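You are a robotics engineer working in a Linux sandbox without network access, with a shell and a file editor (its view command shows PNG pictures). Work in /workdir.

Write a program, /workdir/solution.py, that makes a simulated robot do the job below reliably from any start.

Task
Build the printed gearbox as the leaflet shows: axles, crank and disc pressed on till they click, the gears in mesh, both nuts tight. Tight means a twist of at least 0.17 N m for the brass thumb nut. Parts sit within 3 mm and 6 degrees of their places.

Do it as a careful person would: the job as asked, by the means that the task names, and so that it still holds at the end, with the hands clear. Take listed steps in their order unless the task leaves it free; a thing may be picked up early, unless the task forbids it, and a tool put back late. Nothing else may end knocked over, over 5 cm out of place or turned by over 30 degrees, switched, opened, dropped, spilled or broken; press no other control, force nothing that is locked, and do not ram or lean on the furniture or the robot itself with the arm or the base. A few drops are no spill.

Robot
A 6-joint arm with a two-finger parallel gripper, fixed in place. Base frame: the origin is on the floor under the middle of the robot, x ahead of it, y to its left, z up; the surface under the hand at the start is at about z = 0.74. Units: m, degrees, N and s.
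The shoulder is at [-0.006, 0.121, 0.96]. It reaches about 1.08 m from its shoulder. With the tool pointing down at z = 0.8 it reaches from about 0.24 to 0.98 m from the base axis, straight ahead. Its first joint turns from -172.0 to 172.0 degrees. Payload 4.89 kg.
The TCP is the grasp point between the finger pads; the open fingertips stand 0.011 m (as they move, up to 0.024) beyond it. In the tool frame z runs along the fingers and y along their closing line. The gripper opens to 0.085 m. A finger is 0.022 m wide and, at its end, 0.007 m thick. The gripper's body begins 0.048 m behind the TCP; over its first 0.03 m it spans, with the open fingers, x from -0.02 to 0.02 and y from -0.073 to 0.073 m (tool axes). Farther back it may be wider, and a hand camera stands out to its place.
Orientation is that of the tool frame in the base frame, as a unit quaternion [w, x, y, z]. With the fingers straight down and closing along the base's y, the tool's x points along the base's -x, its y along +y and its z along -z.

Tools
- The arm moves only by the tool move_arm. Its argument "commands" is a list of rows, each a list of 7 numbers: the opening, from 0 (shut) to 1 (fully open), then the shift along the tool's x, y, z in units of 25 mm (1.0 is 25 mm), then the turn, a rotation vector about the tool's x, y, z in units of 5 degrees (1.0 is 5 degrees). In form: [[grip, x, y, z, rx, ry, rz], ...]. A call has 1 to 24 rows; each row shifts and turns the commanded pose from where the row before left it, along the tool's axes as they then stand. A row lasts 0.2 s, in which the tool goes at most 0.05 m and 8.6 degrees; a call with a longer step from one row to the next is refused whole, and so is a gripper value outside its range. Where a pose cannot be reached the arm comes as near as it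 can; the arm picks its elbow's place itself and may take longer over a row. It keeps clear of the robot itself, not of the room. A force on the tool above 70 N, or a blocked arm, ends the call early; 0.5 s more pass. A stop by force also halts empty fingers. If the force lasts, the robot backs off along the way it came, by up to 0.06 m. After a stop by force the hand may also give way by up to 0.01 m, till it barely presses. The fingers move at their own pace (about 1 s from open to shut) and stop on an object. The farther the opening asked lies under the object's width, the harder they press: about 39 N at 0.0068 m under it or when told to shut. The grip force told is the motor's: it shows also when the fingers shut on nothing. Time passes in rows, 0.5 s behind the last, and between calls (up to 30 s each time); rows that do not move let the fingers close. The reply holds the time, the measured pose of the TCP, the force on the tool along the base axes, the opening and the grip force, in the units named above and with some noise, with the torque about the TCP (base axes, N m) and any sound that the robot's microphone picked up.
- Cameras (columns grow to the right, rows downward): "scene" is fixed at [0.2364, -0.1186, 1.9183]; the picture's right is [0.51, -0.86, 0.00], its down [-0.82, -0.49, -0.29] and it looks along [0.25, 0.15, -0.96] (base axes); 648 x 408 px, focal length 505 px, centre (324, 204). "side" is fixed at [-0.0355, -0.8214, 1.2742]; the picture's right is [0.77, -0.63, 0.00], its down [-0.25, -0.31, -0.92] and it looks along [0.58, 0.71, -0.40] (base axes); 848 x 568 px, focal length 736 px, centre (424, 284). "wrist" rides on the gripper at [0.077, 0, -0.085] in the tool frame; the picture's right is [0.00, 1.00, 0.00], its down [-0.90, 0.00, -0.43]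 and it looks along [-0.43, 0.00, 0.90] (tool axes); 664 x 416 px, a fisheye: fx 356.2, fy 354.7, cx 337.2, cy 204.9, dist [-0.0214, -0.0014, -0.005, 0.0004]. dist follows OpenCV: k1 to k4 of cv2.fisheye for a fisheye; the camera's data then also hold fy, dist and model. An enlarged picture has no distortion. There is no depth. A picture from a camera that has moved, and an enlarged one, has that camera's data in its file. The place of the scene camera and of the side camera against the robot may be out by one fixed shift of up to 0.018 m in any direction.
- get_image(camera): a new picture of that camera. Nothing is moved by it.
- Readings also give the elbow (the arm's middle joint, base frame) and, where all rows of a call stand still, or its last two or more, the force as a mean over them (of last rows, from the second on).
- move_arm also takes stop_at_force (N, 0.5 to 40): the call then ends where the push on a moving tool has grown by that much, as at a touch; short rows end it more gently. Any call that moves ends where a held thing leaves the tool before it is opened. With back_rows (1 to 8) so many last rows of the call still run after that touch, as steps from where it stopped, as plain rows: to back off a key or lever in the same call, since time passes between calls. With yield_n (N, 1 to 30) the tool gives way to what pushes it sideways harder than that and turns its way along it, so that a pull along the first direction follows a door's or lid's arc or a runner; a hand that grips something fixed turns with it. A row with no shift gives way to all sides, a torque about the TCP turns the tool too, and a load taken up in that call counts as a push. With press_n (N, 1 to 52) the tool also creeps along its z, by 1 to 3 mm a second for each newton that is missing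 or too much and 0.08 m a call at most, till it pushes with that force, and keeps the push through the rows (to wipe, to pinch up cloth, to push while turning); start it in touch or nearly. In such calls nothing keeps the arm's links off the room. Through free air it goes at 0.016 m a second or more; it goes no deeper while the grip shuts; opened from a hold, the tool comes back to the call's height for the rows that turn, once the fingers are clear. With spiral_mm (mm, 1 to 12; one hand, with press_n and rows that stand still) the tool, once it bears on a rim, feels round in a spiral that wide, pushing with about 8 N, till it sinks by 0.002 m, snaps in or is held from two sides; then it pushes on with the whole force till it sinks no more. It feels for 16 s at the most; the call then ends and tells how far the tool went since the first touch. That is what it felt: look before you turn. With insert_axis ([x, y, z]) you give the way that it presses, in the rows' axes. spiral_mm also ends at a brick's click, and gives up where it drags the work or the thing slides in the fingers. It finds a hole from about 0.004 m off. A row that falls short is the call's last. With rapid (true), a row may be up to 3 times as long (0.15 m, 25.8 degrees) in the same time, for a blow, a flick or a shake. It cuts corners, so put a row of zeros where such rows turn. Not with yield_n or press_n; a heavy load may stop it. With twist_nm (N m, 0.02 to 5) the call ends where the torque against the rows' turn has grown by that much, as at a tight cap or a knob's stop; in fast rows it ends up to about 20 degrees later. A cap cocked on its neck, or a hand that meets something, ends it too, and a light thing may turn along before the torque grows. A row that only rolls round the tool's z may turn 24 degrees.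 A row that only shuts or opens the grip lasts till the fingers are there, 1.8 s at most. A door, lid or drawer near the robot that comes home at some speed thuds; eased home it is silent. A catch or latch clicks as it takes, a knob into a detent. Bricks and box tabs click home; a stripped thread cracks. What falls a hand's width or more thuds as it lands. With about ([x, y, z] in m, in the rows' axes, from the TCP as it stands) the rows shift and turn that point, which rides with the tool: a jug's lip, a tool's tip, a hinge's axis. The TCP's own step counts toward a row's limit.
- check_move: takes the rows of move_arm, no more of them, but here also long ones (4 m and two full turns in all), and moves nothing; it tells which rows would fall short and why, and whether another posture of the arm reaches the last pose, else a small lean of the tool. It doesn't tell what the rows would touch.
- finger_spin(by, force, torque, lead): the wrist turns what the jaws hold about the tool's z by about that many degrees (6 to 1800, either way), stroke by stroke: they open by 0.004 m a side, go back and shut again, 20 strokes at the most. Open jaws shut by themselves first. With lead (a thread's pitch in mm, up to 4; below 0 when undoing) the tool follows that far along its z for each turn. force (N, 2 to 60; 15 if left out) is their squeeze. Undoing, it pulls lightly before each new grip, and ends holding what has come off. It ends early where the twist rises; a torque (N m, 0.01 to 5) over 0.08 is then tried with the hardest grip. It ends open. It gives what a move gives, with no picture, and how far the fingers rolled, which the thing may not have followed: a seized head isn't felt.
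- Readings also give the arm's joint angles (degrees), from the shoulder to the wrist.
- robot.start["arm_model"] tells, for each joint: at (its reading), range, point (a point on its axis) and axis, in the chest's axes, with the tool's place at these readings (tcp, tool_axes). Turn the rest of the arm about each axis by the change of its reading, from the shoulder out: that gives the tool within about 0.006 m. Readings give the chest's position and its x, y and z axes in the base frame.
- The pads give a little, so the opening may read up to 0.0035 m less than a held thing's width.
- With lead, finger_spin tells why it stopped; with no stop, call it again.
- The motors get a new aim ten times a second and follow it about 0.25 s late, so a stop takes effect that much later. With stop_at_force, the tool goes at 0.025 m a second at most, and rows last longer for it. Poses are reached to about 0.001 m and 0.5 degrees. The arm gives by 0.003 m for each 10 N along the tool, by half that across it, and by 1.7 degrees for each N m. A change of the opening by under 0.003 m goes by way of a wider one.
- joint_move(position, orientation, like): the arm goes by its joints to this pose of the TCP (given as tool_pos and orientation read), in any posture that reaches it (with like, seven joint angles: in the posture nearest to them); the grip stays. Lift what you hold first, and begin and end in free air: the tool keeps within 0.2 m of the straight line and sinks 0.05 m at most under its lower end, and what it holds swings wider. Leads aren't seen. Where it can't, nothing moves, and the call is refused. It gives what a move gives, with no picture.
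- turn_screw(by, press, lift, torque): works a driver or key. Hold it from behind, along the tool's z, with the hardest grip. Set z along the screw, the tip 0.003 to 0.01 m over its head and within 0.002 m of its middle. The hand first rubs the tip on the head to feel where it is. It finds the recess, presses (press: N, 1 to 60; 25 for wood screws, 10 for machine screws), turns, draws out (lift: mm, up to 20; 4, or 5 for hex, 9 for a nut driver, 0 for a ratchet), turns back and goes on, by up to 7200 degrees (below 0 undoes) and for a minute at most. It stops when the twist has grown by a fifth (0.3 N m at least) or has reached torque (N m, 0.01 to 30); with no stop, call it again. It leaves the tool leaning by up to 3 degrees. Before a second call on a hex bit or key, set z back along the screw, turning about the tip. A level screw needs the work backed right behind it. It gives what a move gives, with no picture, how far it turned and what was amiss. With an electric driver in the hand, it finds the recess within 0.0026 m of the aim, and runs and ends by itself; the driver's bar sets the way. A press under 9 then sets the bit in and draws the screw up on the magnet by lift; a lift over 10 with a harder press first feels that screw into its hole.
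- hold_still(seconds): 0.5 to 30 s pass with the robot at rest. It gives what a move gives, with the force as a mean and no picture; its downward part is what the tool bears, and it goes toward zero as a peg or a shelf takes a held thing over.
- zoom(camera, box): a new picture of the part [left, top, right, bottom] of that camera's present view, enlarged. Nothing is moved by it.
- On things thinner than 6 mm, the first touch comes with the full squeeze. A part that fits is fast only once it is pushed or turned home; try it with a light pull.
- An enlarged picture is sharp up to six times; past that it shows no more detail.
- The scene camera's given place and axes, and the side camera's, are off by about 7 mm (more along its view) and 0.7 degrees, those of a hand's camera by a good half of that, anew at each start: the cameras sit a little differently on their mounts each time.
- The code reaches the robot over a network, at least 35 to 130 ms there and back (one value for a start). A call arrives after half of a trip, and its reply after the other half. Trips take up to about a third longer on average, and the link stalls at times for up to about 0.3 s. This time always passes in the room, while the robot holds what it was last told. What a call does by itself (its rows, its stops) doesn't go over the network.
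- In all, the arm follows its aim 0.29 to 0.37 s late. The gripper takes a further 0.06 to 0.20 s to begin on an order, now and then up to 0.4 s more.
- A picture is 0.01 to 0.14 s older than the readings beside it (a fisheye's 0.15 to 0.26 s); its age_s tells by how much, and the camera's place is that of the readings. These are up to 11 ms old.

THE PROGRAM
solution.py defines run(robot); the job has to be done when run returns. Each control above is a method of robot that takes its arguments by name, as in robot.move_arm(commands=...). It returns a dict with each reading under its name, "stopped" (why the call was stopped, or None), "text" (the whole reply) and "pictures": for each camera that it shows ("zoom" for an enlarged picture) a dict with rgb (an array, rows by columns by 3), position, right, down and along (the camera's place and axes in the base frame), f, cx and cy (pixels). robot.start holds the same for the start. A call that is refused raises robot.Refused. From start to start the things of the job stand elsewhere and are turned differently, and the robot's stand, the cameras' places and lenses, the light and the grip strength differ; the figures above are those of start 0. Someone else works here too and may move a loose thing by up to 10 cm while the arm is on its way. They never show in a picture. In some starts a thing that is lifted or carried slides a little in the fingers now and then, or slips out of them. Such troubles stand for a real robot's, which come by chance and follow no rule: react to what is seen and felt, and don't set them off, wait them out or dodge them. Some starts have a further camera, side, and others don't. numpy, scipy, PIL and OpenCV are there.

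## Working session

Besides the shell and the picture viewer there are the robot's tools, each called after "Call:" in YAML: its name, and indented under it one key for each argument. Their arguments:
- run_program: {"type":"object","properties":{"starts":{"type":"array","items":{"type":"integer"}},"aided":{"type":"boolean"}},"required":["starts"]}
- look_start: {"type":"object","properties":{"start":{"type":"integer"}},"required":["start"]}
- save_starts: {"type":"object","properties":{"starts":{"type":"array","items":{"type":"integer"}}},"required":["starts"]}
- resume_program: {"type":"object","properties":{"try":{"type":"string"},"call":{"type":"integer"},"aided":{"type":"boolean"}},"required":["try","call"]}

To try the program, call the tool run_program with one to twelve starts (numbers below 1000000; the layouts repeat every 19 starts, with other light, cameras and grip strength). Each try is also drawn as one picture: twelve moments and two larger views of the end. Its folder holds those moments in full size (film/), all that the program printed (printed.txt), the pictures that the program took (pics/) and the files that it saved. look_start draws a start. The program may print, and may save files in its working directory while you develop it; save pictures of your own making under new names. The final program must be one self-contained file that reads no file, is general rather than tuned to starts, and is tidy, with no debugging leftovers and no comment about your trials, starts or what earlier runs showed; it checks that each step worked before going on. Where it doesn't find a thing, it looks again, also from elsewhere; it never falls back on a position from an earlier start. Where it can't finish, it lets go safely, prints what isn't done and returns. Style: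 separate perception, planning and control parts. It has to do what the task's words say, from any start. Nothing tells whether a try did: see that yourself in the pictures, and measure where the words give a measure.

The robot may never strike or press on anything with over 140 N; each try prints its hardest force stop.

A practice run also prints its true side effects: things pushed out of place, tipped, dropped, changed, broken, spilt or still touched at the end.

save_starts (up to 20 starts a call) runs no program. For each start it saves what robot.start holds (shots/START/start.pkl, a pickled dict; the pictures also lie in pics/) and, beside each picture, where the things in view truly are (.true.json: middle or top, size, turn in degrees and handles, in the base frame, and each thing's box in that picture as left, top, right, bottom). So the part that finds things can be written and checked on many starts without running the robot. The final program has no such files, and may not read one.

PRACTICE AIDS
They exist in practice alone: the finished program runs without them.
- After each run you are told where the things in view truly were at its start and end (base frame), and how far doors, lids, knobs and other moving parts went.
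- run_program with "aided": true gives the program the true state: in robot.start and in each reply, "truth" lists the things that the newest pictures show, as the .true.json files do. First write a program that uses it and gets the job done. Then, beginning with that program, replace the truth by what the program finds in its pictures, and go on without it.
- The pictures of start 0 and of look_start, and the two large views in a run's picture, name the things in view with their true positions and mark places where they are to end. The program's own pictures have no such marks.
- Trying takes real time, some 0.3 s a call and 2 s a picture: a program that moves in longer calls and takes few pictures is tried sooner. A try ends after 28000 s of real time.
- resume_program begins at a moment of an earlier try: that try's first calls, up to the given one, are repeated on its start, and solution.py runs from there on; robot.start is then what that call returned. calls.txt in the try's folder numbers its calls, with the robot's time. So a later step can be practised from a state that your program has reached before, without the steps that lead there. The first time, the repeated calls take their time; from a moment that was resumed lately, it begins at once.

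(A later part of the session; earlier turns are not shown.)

```bash
cd /workdir; wc -l src/*; cat src/a_head.py src/b_geom.py src/b_models.py
```

```text
    24 src/a_head.py
   278 src/b_geom.py
    89 src/b_models.py
   284 src/c_view.py
   378 src/d_find.py
   163 src/e_arm.py
   242 src/e_plan.py
   130 src/f_ctl.py
   167 src/g_scout.py
   332 src/h_build.py
  2087 total
"""Builds the printed gearbox in the order of its leaflet.

Geometry    solid models of the parts, the fixtures and the hand
Perception  the hand camera finds things by colour and fits the models to their edges
Planning    reach, clearance, viewpoints and grips
Control     motions of the arm, and the picking and fitting of the parts

Lengths are in metres unless they are marked MM; angles are in degrees.
"""
import re
from collections import Counter
from contextlib import suppress
from copy import copy
from dataclasses import dataclass, field
from functools import cached_property, lru_cache
from itertools import combinations, islice, product

import cv2
import numpy as np
from scipy.optimize import least_squares, minimize
from scipy.spatial.transform import Rotation

MM = 0.001
UP = np.array([0.0, 0.0, 1.0])


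# ======================================================================== geometry

def rotation(vector):
    """Matrix of a rotation vector given in degrees."""
    return cv2.Rodrigues(np.radians(np.asarray(vector, float)))[0]


def rotation_vector(matrix):
    return Rotation.from_matrix(matrix[:3, :3]).as_rotvec(degrees=True)


def frame(position=(0, 0, 0), yaw=0.0, axes=None):
    pose = np.eye(4)
    pose[:3, :3] = rotation(UP * yaw) if axes is None else axes
    pose[:3, 3] = position
    return pose


def inverse(pose):
    return frame(-pose[:3, :3].T @ pose[:3, 3], axes=pose[:3, :3].T)


def apply(pose, points):
    return np.asarray(points, float) @ pose[:3, :3].T + pose[:3, 3]


def shifted(pose, offset):
    return frame(offset) @ pose


def turned(pose, vector, centre):
    """The pose turned by a rotation vector about a point."""
    turn = rotation(vector)
    return frame(centre - turn @ centre, axes=turn) @ pose


def heading(vector):
    return float(np.degrees(np.arctan2(vector[1], vector[0])))


def direction(yaw):
    return np.array([np.cos(np.radians(yaw)), np.sin(np.radians(yaw)), 0.0])


def wrap(angle, period=360.0):
    return (angle + period / 2) % period - period / 2


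def tilt(pose):
    """Angle between the z axis of a pose and the vertical."""
    return float(np.degrees(np.arccos(np.clip(pose[2, 2], -1, 1))))


def length(vector):
    return np.linalg.norm(vector, axis=-1)


class Solid:
    """An upright prism between two heights; it is given in millimetres."""

    def __init__(self, half, low, high, centre=(0, 0), round_=False, bevels=(0, 0)):
        self.half, self.centre = np.array(half) * MM, np.array(centre) * MM
        self.low, self.high, self.round, self.bevels = low * MM, high * MM, round_, np.array(bevels) * MM

    def moved(self, offset):
        (x, y, z), (low, high) = offset / MM, np.array([self.low, self.high]) / MM
        return Solid(self.half / MM, low + z, high + z, self.centre / MM + (x, y), self.round, self.bevels / MM)

    def outline(self):
        """Points along the rim and their outward normals."""
        if self.round:
            angle = np.linspace(0, 2 * np.pi, int(np.clip(self.half[0] * 5000, 24, 72)), False)
            normals = np.stack([np.cos(angle), np.sin(angle)], 1)
            return self.centre + normals * self.half, normals
        points, normals = [], []
        for normal in np.array([[1, 0], [0, 1], [-1, 0], [0, -1]]):
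            along = normal[::-1] * self.half
            run = np.linspace(-0.88, 0.88, int(np.clip(length(along) * 700, 4, 50)))
            points.append(self.centre + normal * self.half + run[:, None] * along)
            normals.append(np.tile(normal, (len(run), 1)))
        return np.vstack(points), np.vstack(normals).astype(float)

    def distance(self, points):
        """Horizontal distance of points from the footprint, negative inside it."""
        offset = points[..., :2] - self.centre
        if self.round:
            return length(offset) - self.half[0]
        outside = abs(offset) - self.half
        return length(np.maximum(outside, 0)) + np.minimum(outside.max(-1), 0)

    @cached_property
    def shell(self):
        """A few points whose hull is about the solid."""
        rim = np.array([(1, 1), (1, -1), (-1, -1), (-1, 1)]) * self.half
        if self.round:
            rim = np.array([direction(angle)[:2] for angle in range(0, 360, 20)]) * length(self.outline()[0] - self.centre).mean()
        return np.vstack([np.column_stack([rim + self.centre, np.full(len(rim), z)]) for z in (self.low, self.high)])

    def surface(self, spacing):
        """Points that cover the walls and both faces."""
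        runs = [np.linspace(-half, half, int(2 * half / spacing) + 2) for half in self.half]
        face = np.stack(np.meshgrid(*runs), -1).reshape(-1, 2)
        if self.round:
            radius = self.half[0] - self.distance(self.centre + self.half * [1, 0])
            rim = np.array([direction(a)[:2] for a in np.linspace(0, 360, int(7 * radius / spacing) + 5, False)]) * radius
            face = np.vstack([face[length(face) < radius], rim])
        else:
            rim = face[(abs(face) == self.half).any(1)]
        levels = np.linspace(self.low, self.high, int((self.high - self.low) / spacing) + 2)
        layers = [(face if z in (self.low, self.high) else rim, z) for z in levels]
        return np.vstack([np.column_stack([layer + self.centre, np.full(len(layer), z)]) for layer, z in layers])

    def hides(self, points, eye, skin=0.3 * MM):
        """Which of the lines from the points to the eye pass through the solid."""
        start = (points - (*self.centre, (self.low + self.high) / 2)).T.copy()
        ray = (eye - points + 1e-12).T.copy()
        half = np.array([[*self.half, (self.high - self.low) / 2]]).T - skin
        first, second = (-half - start) / ray, (half - start) / ray
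        enter, leave = np.minimum(first, second).max(0), np.maximum(first, second).min(0)
        if self.round:
            square = ray[0] ** 2 + ray[1] ** 2
            nearest = -(start[0] * ray[0] + start[1] * ray[1]) / square
            spread = nearest ** 2 - (start[0] ** 2 + start[1] ** 2 - half[0] ** 2) / square
            chord = np.sqrt(np.maximum(spread, 0))
            enter, leave = np.maximum(enter, nearest - chord), np.minimum(leave, nearest + chord)
        return np.maximum(enter, 0) < np.minimum(leave, 1)


def cylinder(radius, low=0, high=0, centre=(0, 0), bevels=(0, 0)):
    return Solid((radius, radius), low, high, centre, True, bevels)


def block(half_x, half_y, low=0, high=0, centre=(0, 0)):
    return Solid((half_x, half_y), low, high, centre)


class Cog(Solid):
    """A toothed wheel of module 2 with a tooth on the x axis."""

    def __init__(self, teeth, low, high):
        super().__init__((teeth - 2.5,) * 2, low, high, round_=True, bevels=(1.5, 1.5))
        self.teeth = teeth

    def outline(self):
        root = self.half[0] / MM
        flank = [(root + 1.5, 1.45, 0.1, 1), (root + 3.3, 0.9, 0.3, 0.95)]
        tooth = np.array(flank + [(x, -y, nx, -ny) for x, y, nx, ny in flank] + [(root + 4.4, 0, 1, 0)])
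        turns = [rotation(UP * 360 / self.teeth * k)[:2, :2].T for k in range(self.teeth)]
        return np.vstack([tooth[:, :2] @ t for t in turns]) * MM, np.vstack([tooth[:, 2:] @ t for t in turns])

    def distance(self, points):
        return super().distance(points) - 4.5 * MM


@dataclass(eq=False)
class Model:
    """The shape of a thing: solids, and outlines (holes, prints) marked on their faces."""
    name: str
    colour: str
    solids: list
    marks: list = field(default_factory=list)    # (solid, height in mm, +1 on an upper face or -1 on a lower one)
    period: float = 0.0                          # the turn after which it looks the same; 0 if it is round
    tips: tuple = ()                             # how far it may have tipped when it does not stand upright

    @cached_property
    def height(self):
        return max(solid.high for solid in self.solids)

    @cached_property
    def radius(self):
        return max(length(solid.outline()[0]).max() for solid in self.solids)

    @cached_property
    def cloud(self):
        return np.vstack([solid.surface(4 * MM if solid.half.min() < 30 * MM else 10 * MM) for solid in self.solids])

    @cached_property
    def corners(self):
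        return np.array([(*(solid.centre + solid.half * (x, y)), z) for solid in self.solids
                         for x, y, z in product((-1, 1), (-1, 1), (solid.low, solid.high))])

    @cached_property
    def box(self):
        low, high = self.corners.min(0) / MM, self.corners.max(0) / MM
        return block(*(high - low)[:2] / 2, low[2], high[2], (high + low)[:2] / 2)

    def distance(self, points):
        """Distance of points from the model, negative inside it."""
        nearest = np.full(len(points), np.inf)
        for solid in self.solids:
            across, upward = solid.distance(points), np.maximum(solid.low - points[:, 2], points[:, 2] - solid.high)
            outside = np.hypot(np.maximum(across, 0), np.maximum(upward, 0))
            nearest = np.minimum(nearest, outside + np.minimum(np.maximum(across, upward), 0))
        return nearest

    @cached_property
    def rims(self):
        """All rims as rows of: point, outward normal, facing, and whether a wall starts there."""
        rims = [(s, z, facing, 1) for s in self.solids
                for z, facing in ((s.low + s.bevels[0], -1), (s.high - s.bevels[1], 1))]
        rims += [(s, z * MM, facing, 0) for s, z, facing in self.marks]
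        rows = []
        for solid, z, facing, walled in rims:
            points, normals = solid.outline()
            one = np.ones((len(points), 1))
            rows.append(np.hstack([points, one * z, normals, one * 0, one * facing, one * walled]))
        return np.vstack(rows)

    def edges(self, eye):
        """Points, tangents and weights of the edges that face an eye given in the model's frame."""
        points, normals, facing, walled = self.rims[:, :3], self.rims[:, 3:6], self.rims[:, 6], self.rims[:, 7] > 0
        face = (eye[2] - points[:, 2]) * facing > 0
        wall = (((eye - points) * normals).sum(1) > 0) & walled
        shown = face | wall
        found = [(points[shown], np.cross(UP, normals[shown]), np.where(face & wall, 0.3, 1.0)[shown])]
        for solid in self.solids:
            away = eye[:2] - solid.centre
            if solid.round and not isinstance(solid, Cog) and length(away) > 1.5 * solid.half[0]:
                spread = np.degrees(np.arccos(solid.half[0] / length(away)))
                count = int((solid.high - solid.low) * min(1.0, length(away) / abs(eye[2] - solid.high)) / (1.5 * MM))
                heights = np.linspace(solid.low, solid.high, count + 2)[1:-1]
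                for side in (-spread, spread):
                    foot = np.r_[solid.centre, 0] + direction(heading(away) + side) * solid.half[0]
                    found.append((foot + heights[:, None] * UP, np.tile(UP, (count, 1)), np.ones(count)))
        return [np.concatenate(column) for column in zip(*found)]


@dataclass(eq=False)
class Thing:
    """A model at a pose."""
    model: Model
    pose: np.ndarray
    match: float = 0.0

    @property
    def position(self):
        return self.pose[:3, 3]

    @property
    def middle(self):
        return apply(self.pose, UP * self.model.height / 2)

    @property
    def yaw(self):
        return heading(self.pose[:3, 1]) - 90

    @property
    def cloud(self):
        return apply(self.pose, self.model.cloud)

    @property
    def tip(self):
        """The nearest of the ways in which it can rest."""
        return min((0, *self.model.tips), key=lambda tip: abs(tip - tilt(self.pose)))

    @property
    def footing(self):
        return np.r_[self.cloud[:, :2].mean(0), self.cloud[:, 2].min()]

    def at(self, pose):
        return Thing(self.model, pose, self.match)

    def reversed(self):
        """The thing turned end over end."""
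        return self.at(turned(self.pose, self.pose[:3, 0] * 180, self.middle))

    def distance(self, points):
        return self.model.distance(apply(inverse(self.pose), np.atleast_2d(points)))

    def hides(self, points, eye):
        back = inverse(self.pose)
        points, eye = apply(back, points), apply(back, eye)
        hidden = self.model.box.hides(points, eye)
        if hidden.any():
            hidden[hidden] = np.any([solid.hides(points[hidden], eye) for solid in self.model.solids], axis=0)
        return hidden


# ======================================================================== the parts and the fixtures (mm)

def bore(radius, height):
    return [(cylinder(radius), height, 1), (cylinder(radius), 0, -1)]


def sleeve(name, colour, height, hole):
    return Model(name, colour, [cylinder(9, 0, height, bevels=(0.5, 0.5))], bore(hole, height), tips=(90,))


def double_gear(colour):
    faces = [(cylinder(9.7), 18, 1), (cylinder(23.4), 9, 1), (cylinder(23.4), 0, -1)]
    return Model(f"{colour} gear", colour, [Cog(26, 0, 9), Cog(12, 9, 18)], bore(4.3, 18) + faces, 180, (147, 180))


def gear_with_tube(name, colour, teeth, wheel, height, tip):
    solids = [Cog(teeth, 0, wheel), cylinder(8.9, wheel, height, bevels=(0, 0.9))]
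    return Model(name, colour, solids, bore(4.2, height), 360 / teeth, (tip,))


PITCH, STUD, DECK = 38.8, 104.2, 22
AXLE_X = [(k - 1.5) * PITCH for k in range(4)]

BASE = Model("base", "black",
             [block(119, 39.5, 0, 8), block(116, 33, 8, DECK)]
             + [cylinder(3, DECK, 90, (x, 0), bevels=(0, 1)) for x in (-STUD, STUD)],
             [(cylinder(4.2, centre=(x, 0)), DECK, 1) for x in AXLE_X] + [(block(30, 5.5, centre=(-75, -26)), DECK, 1)], 360)
AXLE = Model("axle", "steel", [cylinder(4, 0, 70, bevels=(1.4, 1.4))], bore(2.8, 70), tips=(90,))
SHORT = sleeve("short spacer", "white", 9, 4.4)
MEDIUM = sleeve("medium spacer", "yellow", 18, 4.4)
LONG = sleeve("long spacer", "purple", 27, 4.4)
PILLAR = sleeve("pillar", "black", 46, 3.5)
NUT = Model("thumb nut", "yellow", [cylinder(12.3, 0, 11.5)], bore(3.4, 11.5), tips=(90,))
PINION = gear_with_tube("pinion", "orange", 12, 18, 66, 96)
BLUE, GREEN = double_gear("blue"), double_gear("green")
RED = gear_with_tube("output gear", "red", 26, 9, 39, 122)
BAR = Model("bridge bar", "teal", [block(116, 15, 0, 8)],
            [(cylinder(radius, centre=(side * x, 0)), z, facing) for x, radius in ((STUD, 3.75), (58.2, 9.75), (19.4, 4.65))
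             for side in (-1, 1) for z, facing in ((8, 1), (0, -1))], 180)
CRANK = Model("crank", "orange", [cylinder(13, 0, 15), block(28.4, 7.7, 15, 21, (4.8, 0)), cylinder(7.7, 15, 21, (33.2, 0)),
                                  cylinder(6, 21, 40, (33.2, 0), bevels=(0, 1.3))], [], 360)
DISC = Model("disc", "red", [cylinder(13, 0, 15), cylinder(26, 15, 24)], tips=(49, 180))
REVERSIBLE = (AXLE, SHORT, MEDIUM, LONG, PILLAR, NUT, BAR)
TURNING = (PINION, BLUE, GREEN, RED, CRANK)
PARTS = (BAR, RED, DISC, PINION, CRANK, BLUE, GREEN, LONG, MEDIUM, NUT, SHORT, PILLAR, AXLE)


def tray(name, *fittings):
    rims = [block(2.5, 144, 6, 11, (x, 0)) for x in (-107, 107)] + [block(109.5, 2.5, 6, 11, (0, y)) for y in (-141.5, 141.5)]
    return Model(name, "grey", [block(109.5, 144, 0, 6), *rims, *fittings], period=360)


AXLE_TRAY = tray("axle tray", block(11, 105, 6, 21.5, (68, 0)), *(cylinder(3, 6, 18, (0, y)) for y in (50, 100)))
BAR_TRAY = tray("bar tray", *(block(20, 4, 6, 18, (85, y)) for y in (-81, 81)))
LEAFLET = Model("leaflet", "cream", [block(151, 213, -3, 0, (151, 0))], [(block(24, 74.5, centre=(46, -122.5)), 0, 1)], 360)
LEANING_BACK = frame(axes=rotation((0, -60, 0)))
BAR_REST = 12 * MM    # the height of the blocks on which the bar lies in its tray
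RACK_PLACES = [(68, y, 6) for y in (-90, -30, 30, 90)]


# ======================================================================== the hand (mm, tool frame)

WIDEST = 85 * MM


def fingertip(gap):
    """How far beyond the TCP the fingertips stand at an opening."""
    link = 57.15 * MM
    return 24 * MM - link + np.sqrt(link ** 2 - (gap / 2 - 6 * MM) ** 2)


@lru_cache(maxsize=None)
def hand_model(gap_mm):
    inner, tip = gap_mm / 2, fingertip(gap_mm * MM) / MM
    solids = [block(20, 45, -90, -62), cylinder(42, -190, -85)]
    for side in (-1, 1):
        for half_x, near, far, low, high in ((11, inner, inner + 7, tip - 38, tip),
                                             (8, inner + 7, inner + 13, tip - 38, tip - 6),
                                             (20, inner + 1, inner + 16, tip - 60, tip - 38),
                                             (14, inner + 16, inner + 32, tip - 60, tip - 43),
                                             (20, min(inner, inner / 2 + 4), max(inner + 32, 62), -95, tip - 58)):
            solids.append(block(half_x, (far - near) / 2, low, high, (0, side * (near + far) / 2)))
    return Model("hand", "black", solids)


HOUSING = Model("camera and its bracket", "black", [block(20, 20, -122, -78, (82, 0)), block(16, 8, -135, -105, (52, 0)),
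                                                    block(14, 26, -135, -88, (-50, 0)), cylinder(46, -200, -150)])
```

```bash
cd /workdir; cat src/c_view.py
```

```text
# ======================================================================== perception

CAMERA_ON_TOOL = frame((0.0768, 0, -0.0844), axes=np.array([[0, -0.9026, -0.4305], [1, 0, 0], [0, -0.4305, 0.9026]]))
TABLE = 0.74                               # its height, till the pictures tell it better
BENCH_TOP = ((-0.48, 0.33), (-0.33, 0.92))  # its extent along x and y of the bench frame
LIKELY, SURE = 0.4, 0.7                    # matches at which a part counts as seen
HUES = {"red": (-15, 11), "orange": (11, 32), "yellow": (32, 70), "green": (100, 160), "teal": (170, 202),
        "blue": (203, 240), "purple": (245, 300)}


def mount_error(numbers):
    return frame(numbers[:3], axes=rotation(numbers[3:]))


class View:
    """A picture with its camera; `blockers` are things that may hide what is looked for."""

    def __init__(self, picture, mount=np.eye(4)):
        self.rgb = picture["rgb"]
        left, _, right = np.linalg.svd(np.array([picture["right"], picture["down"], picture["along"]], float).T)
        self.stated = frame(picture["position"], axes=left @ right)
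        self.focal = np.array([picture["f"], picture.get("fy", picture["f"])])
        self.centre = np.array([picture["cx"], picture["cy"]]) - 0.5
        self.fisheye = picture.get("dist")
        self.size = np.array(self.rgb.shape[1::-1])
        self.blockers = []
        self.contrasts = {}
        self.remount(mount)

    def remount(self, mount):
        self.pose = self.stated @ mount
        self.eye = self.pose[:3, 3]

    def behind(self, things):
        """The same view with further blockers."""
        twin = copy(self)
        twin.blockers, twin.features = [*self.blockers, *things], self.features
        return twin

    def bend(self, angle):
        square, (first, second, third, fourth) = angle * angle, self.fisheye
        return angle * (1 + square * (first + square * (second + square * (third + square * fourth))))

    def project(self, points):
        local = (points - self.eye) @ self.pose[:3, :3]
        if self.fisheye is None:
            scale = 1 / np.maximum(local[..., 2], 1e-4)
        else:
            across = np.sqrt(local[..., 0] ** 2 + local[..., 1] ** 2) + 1e-9
            scale = self.bend(np.minimum(np.arctan2(across, local[..., 2]), 1.5)) / across
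        return local[..., :2] * scale[..., None] * self.focal + self.centre

    def at_height(self, pixels, z):
        """Where the rays through the pixels meet the level z."""
        flat = (np.asarray(pixels, float) - self.centre) / self.focal
        if self.fisheye is not None:
            bent = length(flat)[..., None] + 1e-9
            angles = np.linspace(0, 1.4, 200)
            flat = flat / bent * np.tan(np.interp(bent, self.bend(angles), angles))
        rays = np.concatenate([flat, np.ones_like(flat[..., :1])], -1) @ self.pose[:3, :3].T
        return self.eye + rays * (z - self.eye[2]) / np.minimum(rays[..., 2:], -1e-3)

    def pixel(self, point):
        """The length that one pixel covers at a point."""
        return length(point - self.eye) / self.focal[0]

    def shows(self, points):
        """Which of the points lie in the picture with no blocker before them."""
        pixels = self.project(points)
        shown = ((pixels > 3) & (pixels < self.size - 4)).all(-1)
        for blocker in self.blockers:
            if shown.any():
                shown[shown] = ~blocker.hides(points[shown], self.eye)
        return shown

    def balanced(self):
        """The picture with its colour cast taken out."""
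        image = cv2.GaussianBlur(self.rgb.astype(np.float32), (0, 0), 0.8)
        some = image[::6, ::6].reshape(-1, 3) + 1
        grey = some[(some.min(1) > 0.78 * some.max(1)) & (some.min(1) > 35)]
        cast = np.median(grey / grey.mean(1, keepdims=True), axis=0) if len(grey) > 50 else np.ones(3)
        return image / cast.astype(np.float32)

    @cached_property
    def features(self):
        """Brightness and two colour differences, all free of the exposure."""
        red, green, blue = cv2.split(self.balanced())
        level = (red + green + blue) / 3 + 20
        return cv2.merge([np.log(level), (red - green) / level, ((red + green) / 2 - blue) / level])

    @cached_property
    def colours(self):
        """A mask for each colour; what has no hue is told by how it stands out from the grey around it."""
        hue, saturation, value = cv2.split(cv2.cvtColor(self.balanced() / 255, cv2.COLOR_RGB2HSV))
        vivid = (saturation > 0.22) & (value > 0.1)
        masks = {name: vivid & ((hue - first) % 360 < last - first) for name, (first, last) in HUES.items()}
        level, shrink = self.features[..., 0], 180 / self.focal[0]
        around = cv2.medianBlur((cv2.resize(level, None, fx=shrink, fy=shrink) * 40).astype(np.uint8), 31)
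        lighter = level - cv2.resize(around.astype(np.float32) / 40, level.shape[::-1])
        plain = {"white": (lighter > 0.08) | (self.rgb.min(2) > 245), "pale": lighter > -0.04, "black": lighter < -0.2,
                 "steel": abs(lighter) > 0.12}
        return {**masks, **{name: mask & ~vivid for name, mask in plain.items()}}

    def patches(self, colour):
        """The pixels of each patch of a colour, both as it is and with its thin parts cut off."""
        found = []
        for width in (2, round(self.focal[0] / 50)):
            brush = cv2.getStructuringElement(cv2.MORPH_ELLIPSE, (width, width))
            mask = cv2.morphologyEx(self.colours[colour].astype(np.uint8), cv2.MORPH_OPEN, brush)
            _, labels, boxes, _ = cv2.connectedComponentsWithStats(mask)
            found += [np.argwhere(labels[top:top + high, left:left + wide] == label)[:, ::-1] + (left, top)
                      for label, (left, top, wide, high, area) in enumerate(boxes) if label and area >= 20]
        return found

    def sample(self, image, pixels):
        if not pixels.size:
            return np.zeros((*pixels.shape[:2], 3))
        return cv2.remap(image, pixels.astype(np.float32), None, cv2.INTER_LINEAR, borderMode=cv2.BORDER_REPLICATE)

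    def contrast(self, level):
        """Edge strength (0 to 255) in eight directions, in a picture reduced by 2 ** level."""
        if level not in self.contrasts:
            image = self.features
            for _ in range(level):
                image = cv2.pyrDown(image)
            across, down = cv2.Sobel(image, -1, 1, 0) / 4, cv2.Sobel(image, -1, 0, 1) / 4
            xx, xy, yy = (across * across).sum(2), (across * down).sum(2), (down * down).sum(2)
            strength = np.sqrt(xx + yy)
            strength *= 255 / (strength + 0.08)
            angle = np.arctan2(2 * xy, xx - yy)
            self.contrasts[level] = np.stack([(strength * np.maximum(np.cos(angle - k * np.pi / 4), 0)).astype(np.uint8)
                                              for k in range(8)])
        return self.contrasts[level]

    def edges(self, thing):
        """The edges of a thing that show: points, their pixels, normals in the picture and weights."""
        points, tangents, weights = thing.model.edges(apply(inverse(thing.pose), self.eye))
        points, tangents = apply(thing.pose, points), tangents @ thing.pose[:3, :3].T
        shown = self.shows(points) & ~thing.hides(points, self.eye)
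        points, pixels = points[shown], self.project(points[shown])
        along = self.project(points + tangents[shown] * 1e-4) - pixels
        normals = along[:, ::-1] * [1, -1] / (length(along)[:, None] + 1e-12)
        return points, pixels, normals, weights[shown]

    def nearest_edges(self, pixels, normals, reach):
        """For each pixel, the offset along its normal to the likeliest edge within reach, and its contrast."""
        steps = np.arange(-np.ceil(reach) - 1.5, np.ceil(reach) + 1.6, 0.5)
        profile = self.sample(self.features, pixels[:, None] + normals[:, None] * steps[:, None])
        slope = length(profile[:, 4:] - profile[:, :-4])
        before, peak, after = slope[:, :-2], slope[:, 1:-1], slope[:, 2:]
        steps = steps[3:-3]
        merit = np.where((peak >= before) & (peak >= after), peak, 0)
        best = (merit / (merit + 0.15) * np.exp(-0.7 * (steps / reach) ** 2)).argmax(1)
        pick = np.arange(len(best)), best
        curve = np.minimum(before[pick] - 2 * peak[pick] + after[pick], -1e-6)
        return steps[best] + 0.25 * np.clip((before[pick] - after[pick]) / curve, -2, 2), merit[pick]


def certainty(contrast):
    return np.clip((contrast - 0.015) / 0.05, 0, 1)


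def sweep(views, thing, offsets, step, way=None):
    """How well the thing's edges (with `way`, those across that direction) meet the pictures' at each offset."""
    total, weight = np.zeros(len(offsets)), 1e-9
    for view in views:
        points, pixels, normals, weights = view.edges(thing)
        if len(points) < 8:
            continue
        if way is not None:
            moves = view.project(points + way * 1e-4) - pixels
            weights = weights * ((moves * normals).sum(1) / length(moves)) ** 2
        some = np.unique(np.linspace(0, len(points) - 1, 80 if way is None else 240).astype(int))
        level = int(np.clip(np.round(np.log2(step / view.pixel(points[len(points) // 2]) / 1.2)), 0, 4))
        contrast = view.contrast(level)
        planes = np.round(np.arctan2(normals[some, 1], normals[some, 0]) * 8 / np.pi).astype(int) % 8
        where = np.round(view.project(points[some] + offsets[:, None]) / 2 ** level).astype(int)
        columns, rows = where[..., 0].clip(0, contrast.shape[2] - 1), where[..., 1].clip(0, contrast.shape[1] - 1)
        total += contrast[planes, rows, columns] @ weights[some] * len(points) / len(some) / 255
        weight += weights.sum()
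    return total / weight


def grid(reach, step, axes=((1, 0, 0), (0, 1, 0))):
    """Offsets that fill a disc in the plane of two axes."""
    run = np.arange(-np.ceil(reach / step), np.ceil(reach / step) + 0.5) * step
    flat = np.stack(np.meshgrid(run, run), -1).reshape(-1, 2)
    return flat[length(flat) <= reach + step / 2] @ np.array(axes, float)


def search(views, things, offsets, step):
    """The best of several trial poses, each shifted by all the offsets."""
    best = None
    for thing in things:
        scores = sweep(views, thing, offsets, step)
        if best is None or scores.max() > best.match:
            best = Thing(thing.model, shifted(thing.pose, offsets[scores.argmax()]), scores.max())
    return best


def slide(view, things, way, low, high):
    """The best of several trial poses, each moved along a line; staying put has the benefit of the doubt."""
    runs = np.arange(low, high, 0.4 * MM)
    scores = np.array([sweep([view], thing, runs[:, None] * way, 0.2 * MM, way) for thing in things])
    scores *= np.where(abs(runs) < MM, 1.25, 1)
    best, run = np.unravel_index(scores.argmax(), scores.shape)
    return Thing(things[best].model, shifted(things[best].pose, runs[run] * way), scores.max())


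def refine(views, thing, freedom, reach=2 * MM, axes=np.eye(3)):
    """Fits a thing to the edges near it. `freedom` gives the expected shift (mm) and turn about `axes`."""
    scale = np.array(freedom, float) * np.r_[[MM] * 3, [np.pi / 180] * 3]
    moved = np.zeros(6)
    for share in (1, 1, 0.6, 0.4, 0.25, 0.15, 0.15):
        rows, errors, weights, widths = [np.zeros((0, 6))], [[]], [[]], [[]]
        for view in views:
            points, pixels, normals, weight = view.edges(thing)
            if len(points) < 4:
                continue
            span = max(2.0, reach * share / view.pixel(thing.middle))
            offset, contrast = view.nearest_edges(pixels, normals, span)
            pull = np.stack([((view.project(points + axis * 1e-5) - pixels) * normals).sum(1) for axis in axes.T], 1) * 1e5
            rows.append(np.hstack([pull, np.cross((points - thing.middle) @ axes, pull)]) * scale)
            errors.append(offset)
            weights.append(weight * certainty(contrast) * 0.3)
            widths.append(np.full(len(offset), span / 2.5))
        rows, errors, weights, widths = map(np.concatenate, (rows, errors, weights, widths))
        step = np.zeros(6)
        for _ in range(4):
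            trust = weights / (1 + ((errors - rows @ step) / widths) ** 2) / widths ** 2
            step = np.linalg.solve(rows.T @ (rows * trust[:, None]) + np.eye(6), rows.T @ (errors * trust) - moved)
        moved += step
        step *= scale
        thing = thing.at(shifted(turned(thing.pose, axes @ np.degrees(step[3:]), thing.middle), axes @ step[:3]))
    thing.match = agreement(views, thing)
    return thing


def agreement(views, thing, slack=0.35 * MM):
    """The share of the thing's visible edges that the pictures show in their places."""
    met, total = 0.0, 3.0
    for view in views:
        _, pixels, normals, weights = view.edges(thing)
        if len(pixels):
            span = max(1.2, slack / view.pixel(thing.middle))
            offset, contrast = view.nearest_edges(pixels, normals, span)
            _, lengthwise = view.nearest_edges(pixels, normals[:, ::-1] * [1, -1], 0.5)
            met += (weights * certainty(contrast) * (abs(offset) <= span) * (contrast > lengthwise)).sum()
            total += weights.sum()
    return met / total


def calibrate(views, base):
    """The error of the camera's mount, and the base, from pictures of the base taken from many sides."""
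    def assume(numbers):
        for view in views:
            view.remount(mount_error(numbers[4:]))
        return base.at(frame(numbers[:3], numbers[3]))

    def misses(numbers):
        pose = assume(numbers).pose
        return np.concatenate([((view.project(apply(pose, points)) - pixels) * normals).sum(1) * weights
                               for view, (points, pixels, normals, weights) in zip(views, seen)]
                              + [numbers[4:7] / (5 * MM), numbers[7:] / 0.4])

    numbers = np.r_[base.position, base.yaw, np.zeros(6)]
    trials = [base.at(frame(base.position, base.yaw + turn)) for turn in (-1.5, 0, 1.5)]
    for stage, reach in enumerate((1.5, 2, 1.5, 1, 0.6, 0.6)):
        common, seen = assume(numbers), []
        for view in views:
            guess = common
            if stage == 0:
                guess = refine([view], search([view], trials, grid(12 * MM, MM), MM), (2, 2, 6, 0, 0, 1))
            points, pixels, normals, weights = view.edges(guess)
            offsets, contrast = view.nearest_edges(pixels, normals, max(2.0, reach * MM / view.pixel(guess.middle)))
            seen.append((apply(inverse(guess.pose), points), pixels + normals * offsets[:, None], normals,
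                         (weights > 0.5) * certainty(contrast)))
        numbers = least_squares(misses, numbers, loss="cauchy", f_scale=0.6 * reach,
                                x_scale=[MM] * 3 + [0.1] + [MM] * 3 + [0.1] * 3).x
    base = assume(numbers)
    base.match = agreement(views, base)
    return mount_error(numbers[4:]), base
```

```bash
cd /workdir; cat src/d_find.py; cat p5.py
```

```text
def silhouette(view, thing):
    mask = np.zeros(view.rgb.shape[:2], np.uint8)
    for solid in thing.model.solids:
        cv2.fillConvexPoly(mask, cv2.convexHull(view.project(apply(thing.pose, solid.shell)).round().astype(np.int32)), 1)
    return mask


def sheen(view, rod):
    """How much more a rod's stripes of light change at both of its ends than along it; None if it does not show."""
    runs = np.arange(-8 * MM, rod.model.height + 9 * MM, 2 * MM)
    line, across = apply(rod.pose, runs[:, None] * UP), np.cross(rod.pose[:3, 2], rod.middle - view.eye)
    inside = (abs(runs - rod.model.height / 2) < rod.model.height / 2 - 3 * MM) & view.shows(line)
    if inside.sum() < 8:
        return None
    points = line[:, None] + np.linspace(-1, 1, 9)[:, None] * across / length(across) * rod.model.radius
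    stripes = view.sample(view.features, view.project(points))[..., 0]
    change = length(stripes - np.median(stripes[inside], axis=0)) / 3
    return min(change[:3].mean(), change[-3:].mean()) - change[inside].mean()


def colouring(views, thing):
    """How well (0 to 1) a thing shows with its outline filled by its colour, or by its sheen if it is of steel."""
    if thing.model is AXLE:
        return np.clip(np.mean([one for one in (sheen(view, thing) for view in views) if one is not None] or 0) / 0.12, 0, 1)
    weights = {"white": 1.5, "pale": 1.5} if thing.model is SHORT else {thing.model.colour: 1.67}
    return max(min(1.0, sum(cv2.mean(view.colours[colour].view(np.uint8), silhouette(view, thing))[0] * weight
                            for colour, weight in weights.items()))
               * min(1.0, view.shows(thing.cloud[::3]).mean() / 0.7) for view in views)


def best_views(views, point, count=3):
    """The views that show a point, the sharpest first."""
    return sorted((view for view in views if view.shows(point[None])[0]), key=lambda view: view.pixel(point))[:count]


def find_bench(view, table):
    """The bench's frame, told by the bridge bar: x points away from the robot. None if the bar does not show whole."""
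    for pixels in view.patches(BAR.colour):
        points = view.at_height(pixels, table + 0.025)[:, :2]
        (x, y), sides, angle = cv2.minAreaRect(points.astype(np.float32))
        if 0.21 < max(sides) < 0.26 and 0.02 < min(sides) < 0.06:
            yaw = angle + 90 * (sides[0] > sides[1])
            return frame((x, y, table), heading((x, y)) + wrap(yaw - heading((x, y)), 180))
    return None


def find_fixture(views, guess, reach, rise=0):
    """A large thing within reach of where it is expected, and up to some millimetres higher or lower."""
    near = sorted(views, key=lambda view: length(view.eye - guess.middle))[:4]
    for turns, reach, step in ((range(-8, 9, 2), reach, 4 * MM), (np.arange(-3, 3.1, 0.5), 12 * MM, 1.5 * MM)):
        trials = [guess.at(turned(guess.pose, UP * turn, guess.position)) for turn in turns]
        guess = search(near, trials, grid(reach, step), step)
    return refine(near, guess, (2, 2, rise, 0, 0, 1), (2 + rise) * MM)


def brightness(views, points):
    """The middle brightness of each point among the views that show it."""
    flat = points.reshape(-1, 3)
    levels = [np.ma.array(view.sample(view.features, view.project(points))[..., 0].ravel(), mask=~view.shows(flat))
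              for view in views]
    levels = np.ma.median(np.ma.array(levels), axis=0)
    return levels.filled(np.ma.median(levels)).reshape(points.shape[:2])


def find_base(views, bench):
    """The base is the darkest oblong on the bench; its label tells its ends apart."""
    cell = 5 * MM
    xs, ys = (np.arange(low, high, cell) for low, high in BENCH_TOP)
    points = apply(bench, np.stack(np.meshgrid(xs, ys, [DECK * MM]), -1)[:, :, 0])
    plan = brightness(views, points).astype(np.float32)
    window = np.stack(np.meshgrid(*[np.arange(-28, 29) * cell] * 2, [0]), -1)[:, :, 0]
    yaws, responses = np.arange(0, 180, 4), []
    for yaw in yaws:
        local = apply(frame(yaw=-yaw), window)
        strips = [block(116, half, centre=(0, y)).distance(local) < 0 for half, y in ((33, 0), (8, 52), (8, -52))]
        deck, *sides = (cv2.filter2D(plan, -1, strip / strip.sum(), borderType=cv2.BORDER_REPLICATE) for strip in strips)
        responses.append(np.minimum(*sides) - deck)
    responses, fits = np.array(responses), []
    for _ in range(4):
        turn, row, column = np.unravel_index(responses.argmax(), responses.shape)
        place = points[row, column]
        responses[:, length(points - place) < 0.08] = 0
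        guess = Thing(BASE, frame(place - UP * DECK * MM, heading(bench[:3, 0]) + yaws[turn]))
        fits.append(find_fixture(views, guess, 0.02, rise=4))
    base = max(fits, key=lambda fit: fit.match)
    label = np.array([[(x, -26, DECK) for x in range(-100, -49, 5)]]) * MM
    ends = [base.at(base.pose @ frame(yaw=turn)) for turn in (0, 180)]
    return max(ends, key=lambda end: brightness(views, apply(end.pose, label)).mean())


def resting(model, tip, yaw, point):
    """A part tipped and turned so, lying or standing with its bulk over a point of a surface."""
    axes = rotation(UP * yaw) @ rotation((0, tip, 0))
    cloud = model.cloud @ axes.T
    return Thing(model, frame(point - np.r_[cloud[:, :2].mean(0), cloud[:, 2].min()], axes=axes))


def find_spin(views, thing):
    """A toothed part turned about its axis till its teeth meet those in the pictures."""
    trials = [thing.at(thing.pose @ frame(yaw=turn)) for turn in np.arange(0, thing.model.period, 1.5)]
    return search(views, trials, np.zeros((1, 3)), 0.3 * MM)


def fit_part(views, model, tip, point):
    """The best fit of a part that rests near a point."""
    toothed = isinstance(model.solids[0], Cog)
    step = 1.5 * MM if model.radius < 0.03 else 3 * MM
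    if tip % 180 == 0 and (toothed or not model.period):
        yaws = (0, 3.5, 7, 10.5) if toothed else (0,)
    else:
        yaws = np.arange(0, 360, np.degrees(2.5 * step / max(model.radius, model.height / 2)))
    trials = [resting(model, tip, yaw, point) for yaw in yaws]
    part = search(views, trials, grid(10 * MM + model.radius / 4, step), step)
    freedom = (2, 2, 0, 0, 0, 5 if len(yaws) > 1 else 0)
    part = refine(views, part, freedom)
    if toothed and part.match > 0.25:
        part = refine(views, find_spin(views[:2], part), freedom, MM)
    if model is not AXLE or tip:
        part.match *= colouring(views, part)
    return part


def unexplained(view, model):
    """For each pixel: 1 where the part's colour shows and no known part explains it, below 0 where it is missing."""
    merit = np.where(view.colours[model.colour], 1, -1).astype(np.float32)
    for thing in view.blockers:
        if thing.model in PARTS and (thing.middle - view.eye) @ view.pose[:3, 2] > 0.03:
            covered = silhouette(view, thing) > 0
            merit[covered] = 0 if thing.model.colour == model.colour else np.maximum(merit[covered], -0.3)
    return merit


def fit_freely(views, part):
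    """A part fitted to the edges near it, free to shift and turn every way."""
    for reach in (3 * MM, 1.5 * MM):
        part = find_spin(views, part) if isinstance(part.model.solids[0], Cog) else part
        part = refine(views, part, (2, 2, 2, 6, 6, 6), reach)
    part.match *= colouring(views, part)
    return part


def fit_anyhow(views, model, point, floor):
    """A part near a point, whichever way it lies: its outline is fitted to its colour, and then its edges."""
    merits = [unexplained(view, model) * view.pixel(point) ** 2 / model.radius ** 2 for view in views]

    def moved(numbers, part):
        return part.at(shifted(turned(part.pose, numbers[3:] * 15, part.middle), numbers[:3] * 6 * MM))

    def misfit(part):
        masks = [silhouette(view, part) for view in views]
        sunk = max(0.0, floor - min(apply(part.pose, solid.shell)[:, 2].min() for solid in model.solids))
        return sunk / (4 * MM) - sum(cv2.mean(merit, mask)[0] * cv2.countNonZero(mask) for merit, mask in zip(merits, masks))

    turns = Rotation.random(600 if model in (BAR, CRANK) else 150, random_state=0).as_matrix()
    starts = [Thing(model, frame(point - axes @ model.cloud.mean(0), axes=axes)) for axes in turns]
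    fits = []
    for start in sorted(starts, key=misfit)[:6]:
        part = moved(minimize(lambda numbers: misfit(moved(numbers, start)), np.zeros(6), method="Nelder-Mead",
                              options={"initial_simplex": np.eye(7, 6), "maxfev": 220}).x, start)
        fits += [fit_freely(views, trial) for trial in (part, part.reversed()) if model not in REVERSIBLE or tilt(trial.pose) <= 90]
    return max(fits, key=lambda fit: fit.match)


def refit(views, part, reach=3 * MM):
    """A resting part fitted anew, close to where it was."""
    spin = 5 if part.model.period or tilt(part.pose) > 15 else 0
    return refine(views, search(views, [part], grid(reach, 0.7 * MM), 0.7 * MM), (2, 2, 0, 0, 0, spin))


def fit_in_hand(view, part, tool, way, reach, pivot=None):
    """A held part that may have slid along a direction and, if a pivot is given, swung about it between the pads."""
    across, fit, swung = tool[:3, 1], slide(view, [part], way, -reach, reach), False
    if pivot is not None:
        trials = [part.at(turned(part.pose, across * swing, pivot)) for swing in range(-30, 31, 2)]
        other = slide(view, trials, way, -reach, reach)
        swung = other.match > 1.3 * fit.match
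        fit = other if swung else fit
    fit = refine([view], fit, (0.3, 1, 0, 0, swung, 0), MM, np.array([way, across, np.cross(way, across)]).T)
    return refine([view], fit, (0, 0.3, 0, 0, 0, 3), MM, tool[:3, :3]) if part.model.period else fit


def fit_on_pin(view, model, base, place, span):
    """A part on its pin, anywhere from its place up to `span` higher."""
    turns = (0,) if model is BAR else np.arange(0, model.period or 1, 1.5 if model.period < 360 else 3)
    part = slide(view, [Thing(model, base.pose @ frame(place, turn)) for turn in turns], UP, -2 * MM, span)
    return refine([view], part, (0.15, 0.15, 1, 0, 0, 3 * bool(model.period)), 1.5 * MM)


def clear(thing, other):
    """Whether two things can both be where they were fitted."""
    apart = length(other.middle - thing.middle)
    return apart > 0.2 or apart > 7 * MM and other.distance(thing.cloud).min() > -1.5 * MM


def clusters(points, width):
    """The middles of the groups that the points form, the largest group first."""
    points, middles = np.reshape(points, (-1, 3)), []
    while len(points):
        near = length(points[:, None] - points) < width
        group = near[near.sum(1).argmax()]
        middles.append(points[group].mean(0))
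        points = points[~group]
    return middles


def blots(view, model, level):
    """The middle pixels of the patches that have the colour of a part, and about its size if they lie at a level."""
    size = 2 * model.radius * max(model.height, min(model.radius, 0.03))
    for pixels in view.patches(model.colour) + (view.patches("black") if model is SHORT else []):
        point = view.at_height(pixels.mean(0), level)
        if 0.15 < len(pixels) * view.pixel(point) ** 2 / size < 4 and length(point - view.eye) < 0.55:
            yield pixels.mean(0)


def distinct(fits):
    """The best of the fits, without those that claim the room of a better one."""
    kept = []
    for fit in sorted(fits, key=lambda fit: -fit.match):
        if all(clear(fit, other) for other in kept):
            kept.append(fit)
    return kept


class Bench:
    """What stands where: the fixtures, the base with the parts fitted to it, and the loose parts."""

    def __init__(self, pose):
        self.pose, self.trays, self.base, self.fitted, self.loose = pose, [], None, [], []
        self.leaflet = Thing(LEAFLET, pose @ frame((0.095, 0.28, 0)) @ LEANING_BACK)
        self.mistaken = []    # fits where the fingers then found nothing

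    @property
    def table(self):
        return self.pose[2, 3]

    @property
    def assembly(self):
        return [part.at(self.base.pose @ part.pose) for part in self.fitted]

    @property
    def framework(self):
        """The base and those fitted parts that do not turn, as one thing."""
        parts = [part for part in self.fitted if part.model not in TURNING]
        solids = [solid.moved(part.position) for part in parts for solid in part.model.solids]
        marks = [(solid.moved(part.position), z + part.position[2] / MM, side) for part in parts for solid, z, side in part.model.marks]
        return Thing(Model("frame", "black", BASE.solids + solids, BASE.marks + marks, 360), self.base.pose)

    @property
    def missing(self):
        """How many of each kind of part are neither fitted nor known to lie about."""
        return Counter(step.model for step in STEPS[len(self.fitted):]) - Counter(part.model for part in self.loose)

    @property
    def fixed(self):
        return [self.leaflet, *self.trays, *[self.base] * (self.base is not None), *self.assembly]

    def find_fixtures(self, views):
        self.leaflet = find_fixture(views, Thing(LEAFLET, self.pose @ frame((0.095, 0.28, 0)) @ LEANING_BACK), 0.13)
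        self.trays = [find_fixture(views, Thing(model, self.pose @ frame(place)), 0.06)
                      for model, place in ((AXLE_TRAY, (-0.082, 0.59, 0)), (BAR_TRAY, (-0.082, 0, 0)))]

    def follow_base(self, view):
        """Fits the base anew, since it stands loose; tells whether the picture shows it."""
        wheels = view.behind(part for part in self.assembly if part.model in TURNING)
        work = refine([wheels], self.framework, (1, 1, 0, 0, 0, 0.5))
        if work.match < 0.55:
            trials = [work.at(work.pose @ frame(yaw=turn)) for turn in np.arange(-4, 4.1, 0.5)]
            other = refine([wheels], search([wheels], trials, grid(12 * MM, MM), MM), (1, 1, 0, 0, 0, 0.5))
            work = other if other.match > work.match + 0.1 else work
        if work.match > 0.4:
            self.base = refine([view.behind(self.assembly)], self.base.at(work.pose), (0.3, 0.3, 0, 0, 0, 0.2), MM)
        return work.match > 0.4

    def support(self, point):
        """The point of the table, a tray or the base's deck that lies under a point."""
        floors = [(tray, tray.model.solids[0]) for tray in self.trays] + [(self.base, BASE.solids[1])]
        heights = [floor.high for thing, floor in floors if floor.distance(apply(inverse(thing.pose), point)) < 0]
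        return np.r_[point[:2], self.table + max(heights, default=0.0)]

    def bears(self, part):
        """Whether a part rests plainly on the ground, or the bar on its blocks."""
        rise = part.footing[2] - self.support(part.footing)[2]
        return abs(tilt(part.pose) - part.tip) < 1 and min(abs(rise), abs(rise - BAR_REST)) < 0.5 * MM

    def holds(self, point):
        low, high = np.array(BENCH_TOP).T
        local = apply(inverse(self.pose), point)[:2]
        return (local > low).all() and (local < high).all()

    def spots(self, views, model, tip):
        """Points at which a resting part may be, those seen most often first."""
        found, height = [], resting(model, tip, 0, np.zeros(3)).cloud[:, 2].mean()
        for view in views:
            for pixel in blots(view, model, self.table + height):
                point = view.at_height(pixel, self.support(view.at_height(pixel, self.table + height))[2] + height)
                if self.holds(point) and view.shows(point[None])[0]:
                    found.append(point)
        return clusters(found, 8 * MM + model.radius / 4)

    def crossings(self, views, model):
        """Points at any height at which two views show a part's colour, and no known thing explains it."""
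        levels, width = self.table + np.arange(4, 110, 2)[:, None] * MM, 5 * MM + model.radius / 4
        rays = [(view, view.at_height(pixel, levels)) for view in views for pixel in blots(view, model, self.table + 0.03)]
        found = []
        for (view, ray), (other, other_ray) in combinations(rays, 2):
            gaps = length(ray - other_ray)
            if view is not other and gaps.min() < width:
                found.append((ray + other_ray)[gaps.argmin()] / 2)
        return [point for point in clusters(found, 2 * width) if self.holds(point) and self.leaflet.distance(point)[0] > 8 * MM
                and all(thing.distance(point)[0] > MM for thing in self.fixed + self.loose)]

    def racked_axles(self, views):
        for place in RACK_PLACES:
            axle = Thing(AXLE, self.trays[0].pose @ frame(np.array(place) * MM))
            near = best_views(views, apply(axle.pose, UP * AXLE.height))
            if near:
                yield refine(near, search(near, [axle], grid(4 * MM, MM), MM), (1, 1, 0, 0, 0, 0))

    def can_stay(self, part):
        """Whether a part would bear on something, without sticking in the leaflet, the base or a tray."""
        cloud = part.cloud
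        fixtures = min(thing.distance(cloud).min() for thing in (self.base, *self.trays))
        borne = min(fixtures, part.footing[2] - self.table, *(other.distance(cloud).min() for other in self.assembly + self.loose))
        return fixtures > -3.5 * MM and borne < 6 * MM and self.leaflet.distance(part.middle)[0] > 4 * MM

    def new_among(self, fits):
        """The likely fits that leave room for each other and for all known things, the best first."""
        return distinct(fit for fit in fits if fit.match > LIKELY and all(clear(fit, part) for part in self.assembly + self.loose)
                        and (fit.model is AXLE and not fit.tip or self.can_stay(fit))
                        and not any(fit.model is other.model and length(fit.middle - other.middle) < 5 * MM for other in self.mistaken))

    def resting_parts(self, views):
        """Fits for the missing parts, as they stand or lie; the search for a kind ends when enough of it are sure."""
        views, missing = [view.behind(self.fixed) for view in views], self.missing
        fits = list(self.racked_axles(views) if missing[AXLE] else ())
        models, sure = [model for model in PARTS if missing[model]], self.new_among(fit for fit in fits if fit.match > SURE)
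        ways = [(model, 0) for model in models if model is not AXLE] + [(model, tip) for model in models for tip in model.tips]
        for model, tip in ways:
            for point in self.spots(views, model, tip):
                if sum(fit.model is model for fit in sure) >= missing[model]:
                    break
                around = [part for part in sure + self.loose if length(part.middle - point) < 0.1 + part.model.radius]
                near, ground = best_views([view.behind(around) for view in views], point), self.support(point)
                if near and all(part.distance(point)[0] > 3 * MM for part in around):
                    fits += [fit_part(near, model, tip, ground + UP * rise) for rise in ((0, BAR_REST) if model is BAR else (0,))]
                    if max(fit.match for fit in fits[-2:]) > SURE:
                        sure = self.new_among(fit for fit in fits if fit.match > SURE)
        return self.new_among(fits)

    def stray_parts(self, views):
        """Fits for the missing parts where they lean or lie on other things."""
        views = [view.behind(self.fixed + self.loose) for view in views]
        return self.new_among(self.fit_anyhow(sorted(views, key=lambda view: length(view.eye - point))[:4], model, point)
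                              for model in self.missing for point in self.crossings(views, model)[:8])

    def fit_anyhow(self, views, model, point, *guesses):
        """A part near a point in any pose; if it may as well be resting on the ground, it is taken to."""
        part = max([fit_anyhow(views, model, point, self.table), *(fit_freely(views, guess) for guess in guesses)],
                   key=lambda fit: fit.match)
        rests = fit_part(views, model, part.tip, self.support(part.footing))
        return rests if rests.match > part.match - 0.07 and (part.tip or model is not AXLE) and self.can_stay(rests) else part

    def forget(self, part):
        self.loose = [other for other in self.loose if length(other.middle - part.middle) > MM]

    def drop_absent(self, views):
        """Forgets the loose parts that the views should show and do not, and tells where they were."""
        absent = []
        for part in self.loose:
            around = self.fixed + [other for other in self.loose if other is not part]
            near = [view.behind(around) for view in views if length(view.eye - part.middle) < 0.4]
            near = [view for view in near if view.shows(part.cloud[::4]).mean() > 0.8]
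            if near and refit(near, part).match < 0.22:
                absent.append(part)
        self.loose = [part for part in self.loose if part not in absent]
        return [part.middle for part in absent]
from ed import *
sub('src/c_view.py',
('''        return {**masks, "white": ~vivid & ((lighter > 0.08) | (self.rgb.min(2) > 245)), "black": ~vivid & (lighter < -0.2),
                "steel": ~vivid & (abs(lighter) > 0.12)}
''','''        plain = {"white": (lighter > 0.08) | (self.rgb.min(2) > 245), "pale": lighter > -0.04, "black": lighter < -0.2,
                 "steel": abs(lighter) > 0.12}
        return {**masks, **{name: mask & ~vivid for name, mask in plain.items()}}
'''),
('''"""A mask for each colour; white and black are what stands out from the grey around it."""''',
 '''"""A mask for each colour; what has no hue is told by how it stands out from the grey around it."""'''))
between('src/d_find.py','''    filled = 0.35 if thing.model is SHORT''','''def best_views''','''    weights = {"white": 1.5, "pale": 1.5} if thing.model is SHORT else {thing.model.colour: 1.67}
    return max(min(1.0, sum(cv2.mean(view.colours[colour].view(np.uint8), silhouette(view, thing))[0] * weight
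                            for colour, weight in weights.items()))
               * min(1.0, view.shows(thing.cloud[::3]).mean() / 0.7) for view in views)


''')
sub('src/d_find.py',
('''    def embeds(self, part):
        """Whether a part would stick in the base or in a tray."""
        return any(thing.distance(part.cloud).min() < -3.5 * MM for thing in (self.base, *self.trays))
''','''    def can_stay(self, part):
        """Whether a part would bear on something, without sticking in the leaflet, the base or a tray."""
        cloud = part.cloud
        fixtures = min(thing.distance(cloud).min() for thing in (self.base, *self.trays))
        borne = min(fixtures, part.footing[2] - self.table, *(other.distance(cloud).min() for other in self.assembly + self.loose))
        return fixtures > -3.5 * MM and borne < 6 * MM and self.leaflet.distance(part.middle)[0] > 4 * MM
'''),
('''(fit.model is AXLE and not fit.tip or not self.embeds(fit))''','''(fit.model is AXLE and not fit.tip or self.can_stay(fit))'''),
('''and not self.embeds(rests) else part''','''and self.can_stay(rests) else part'''))
```

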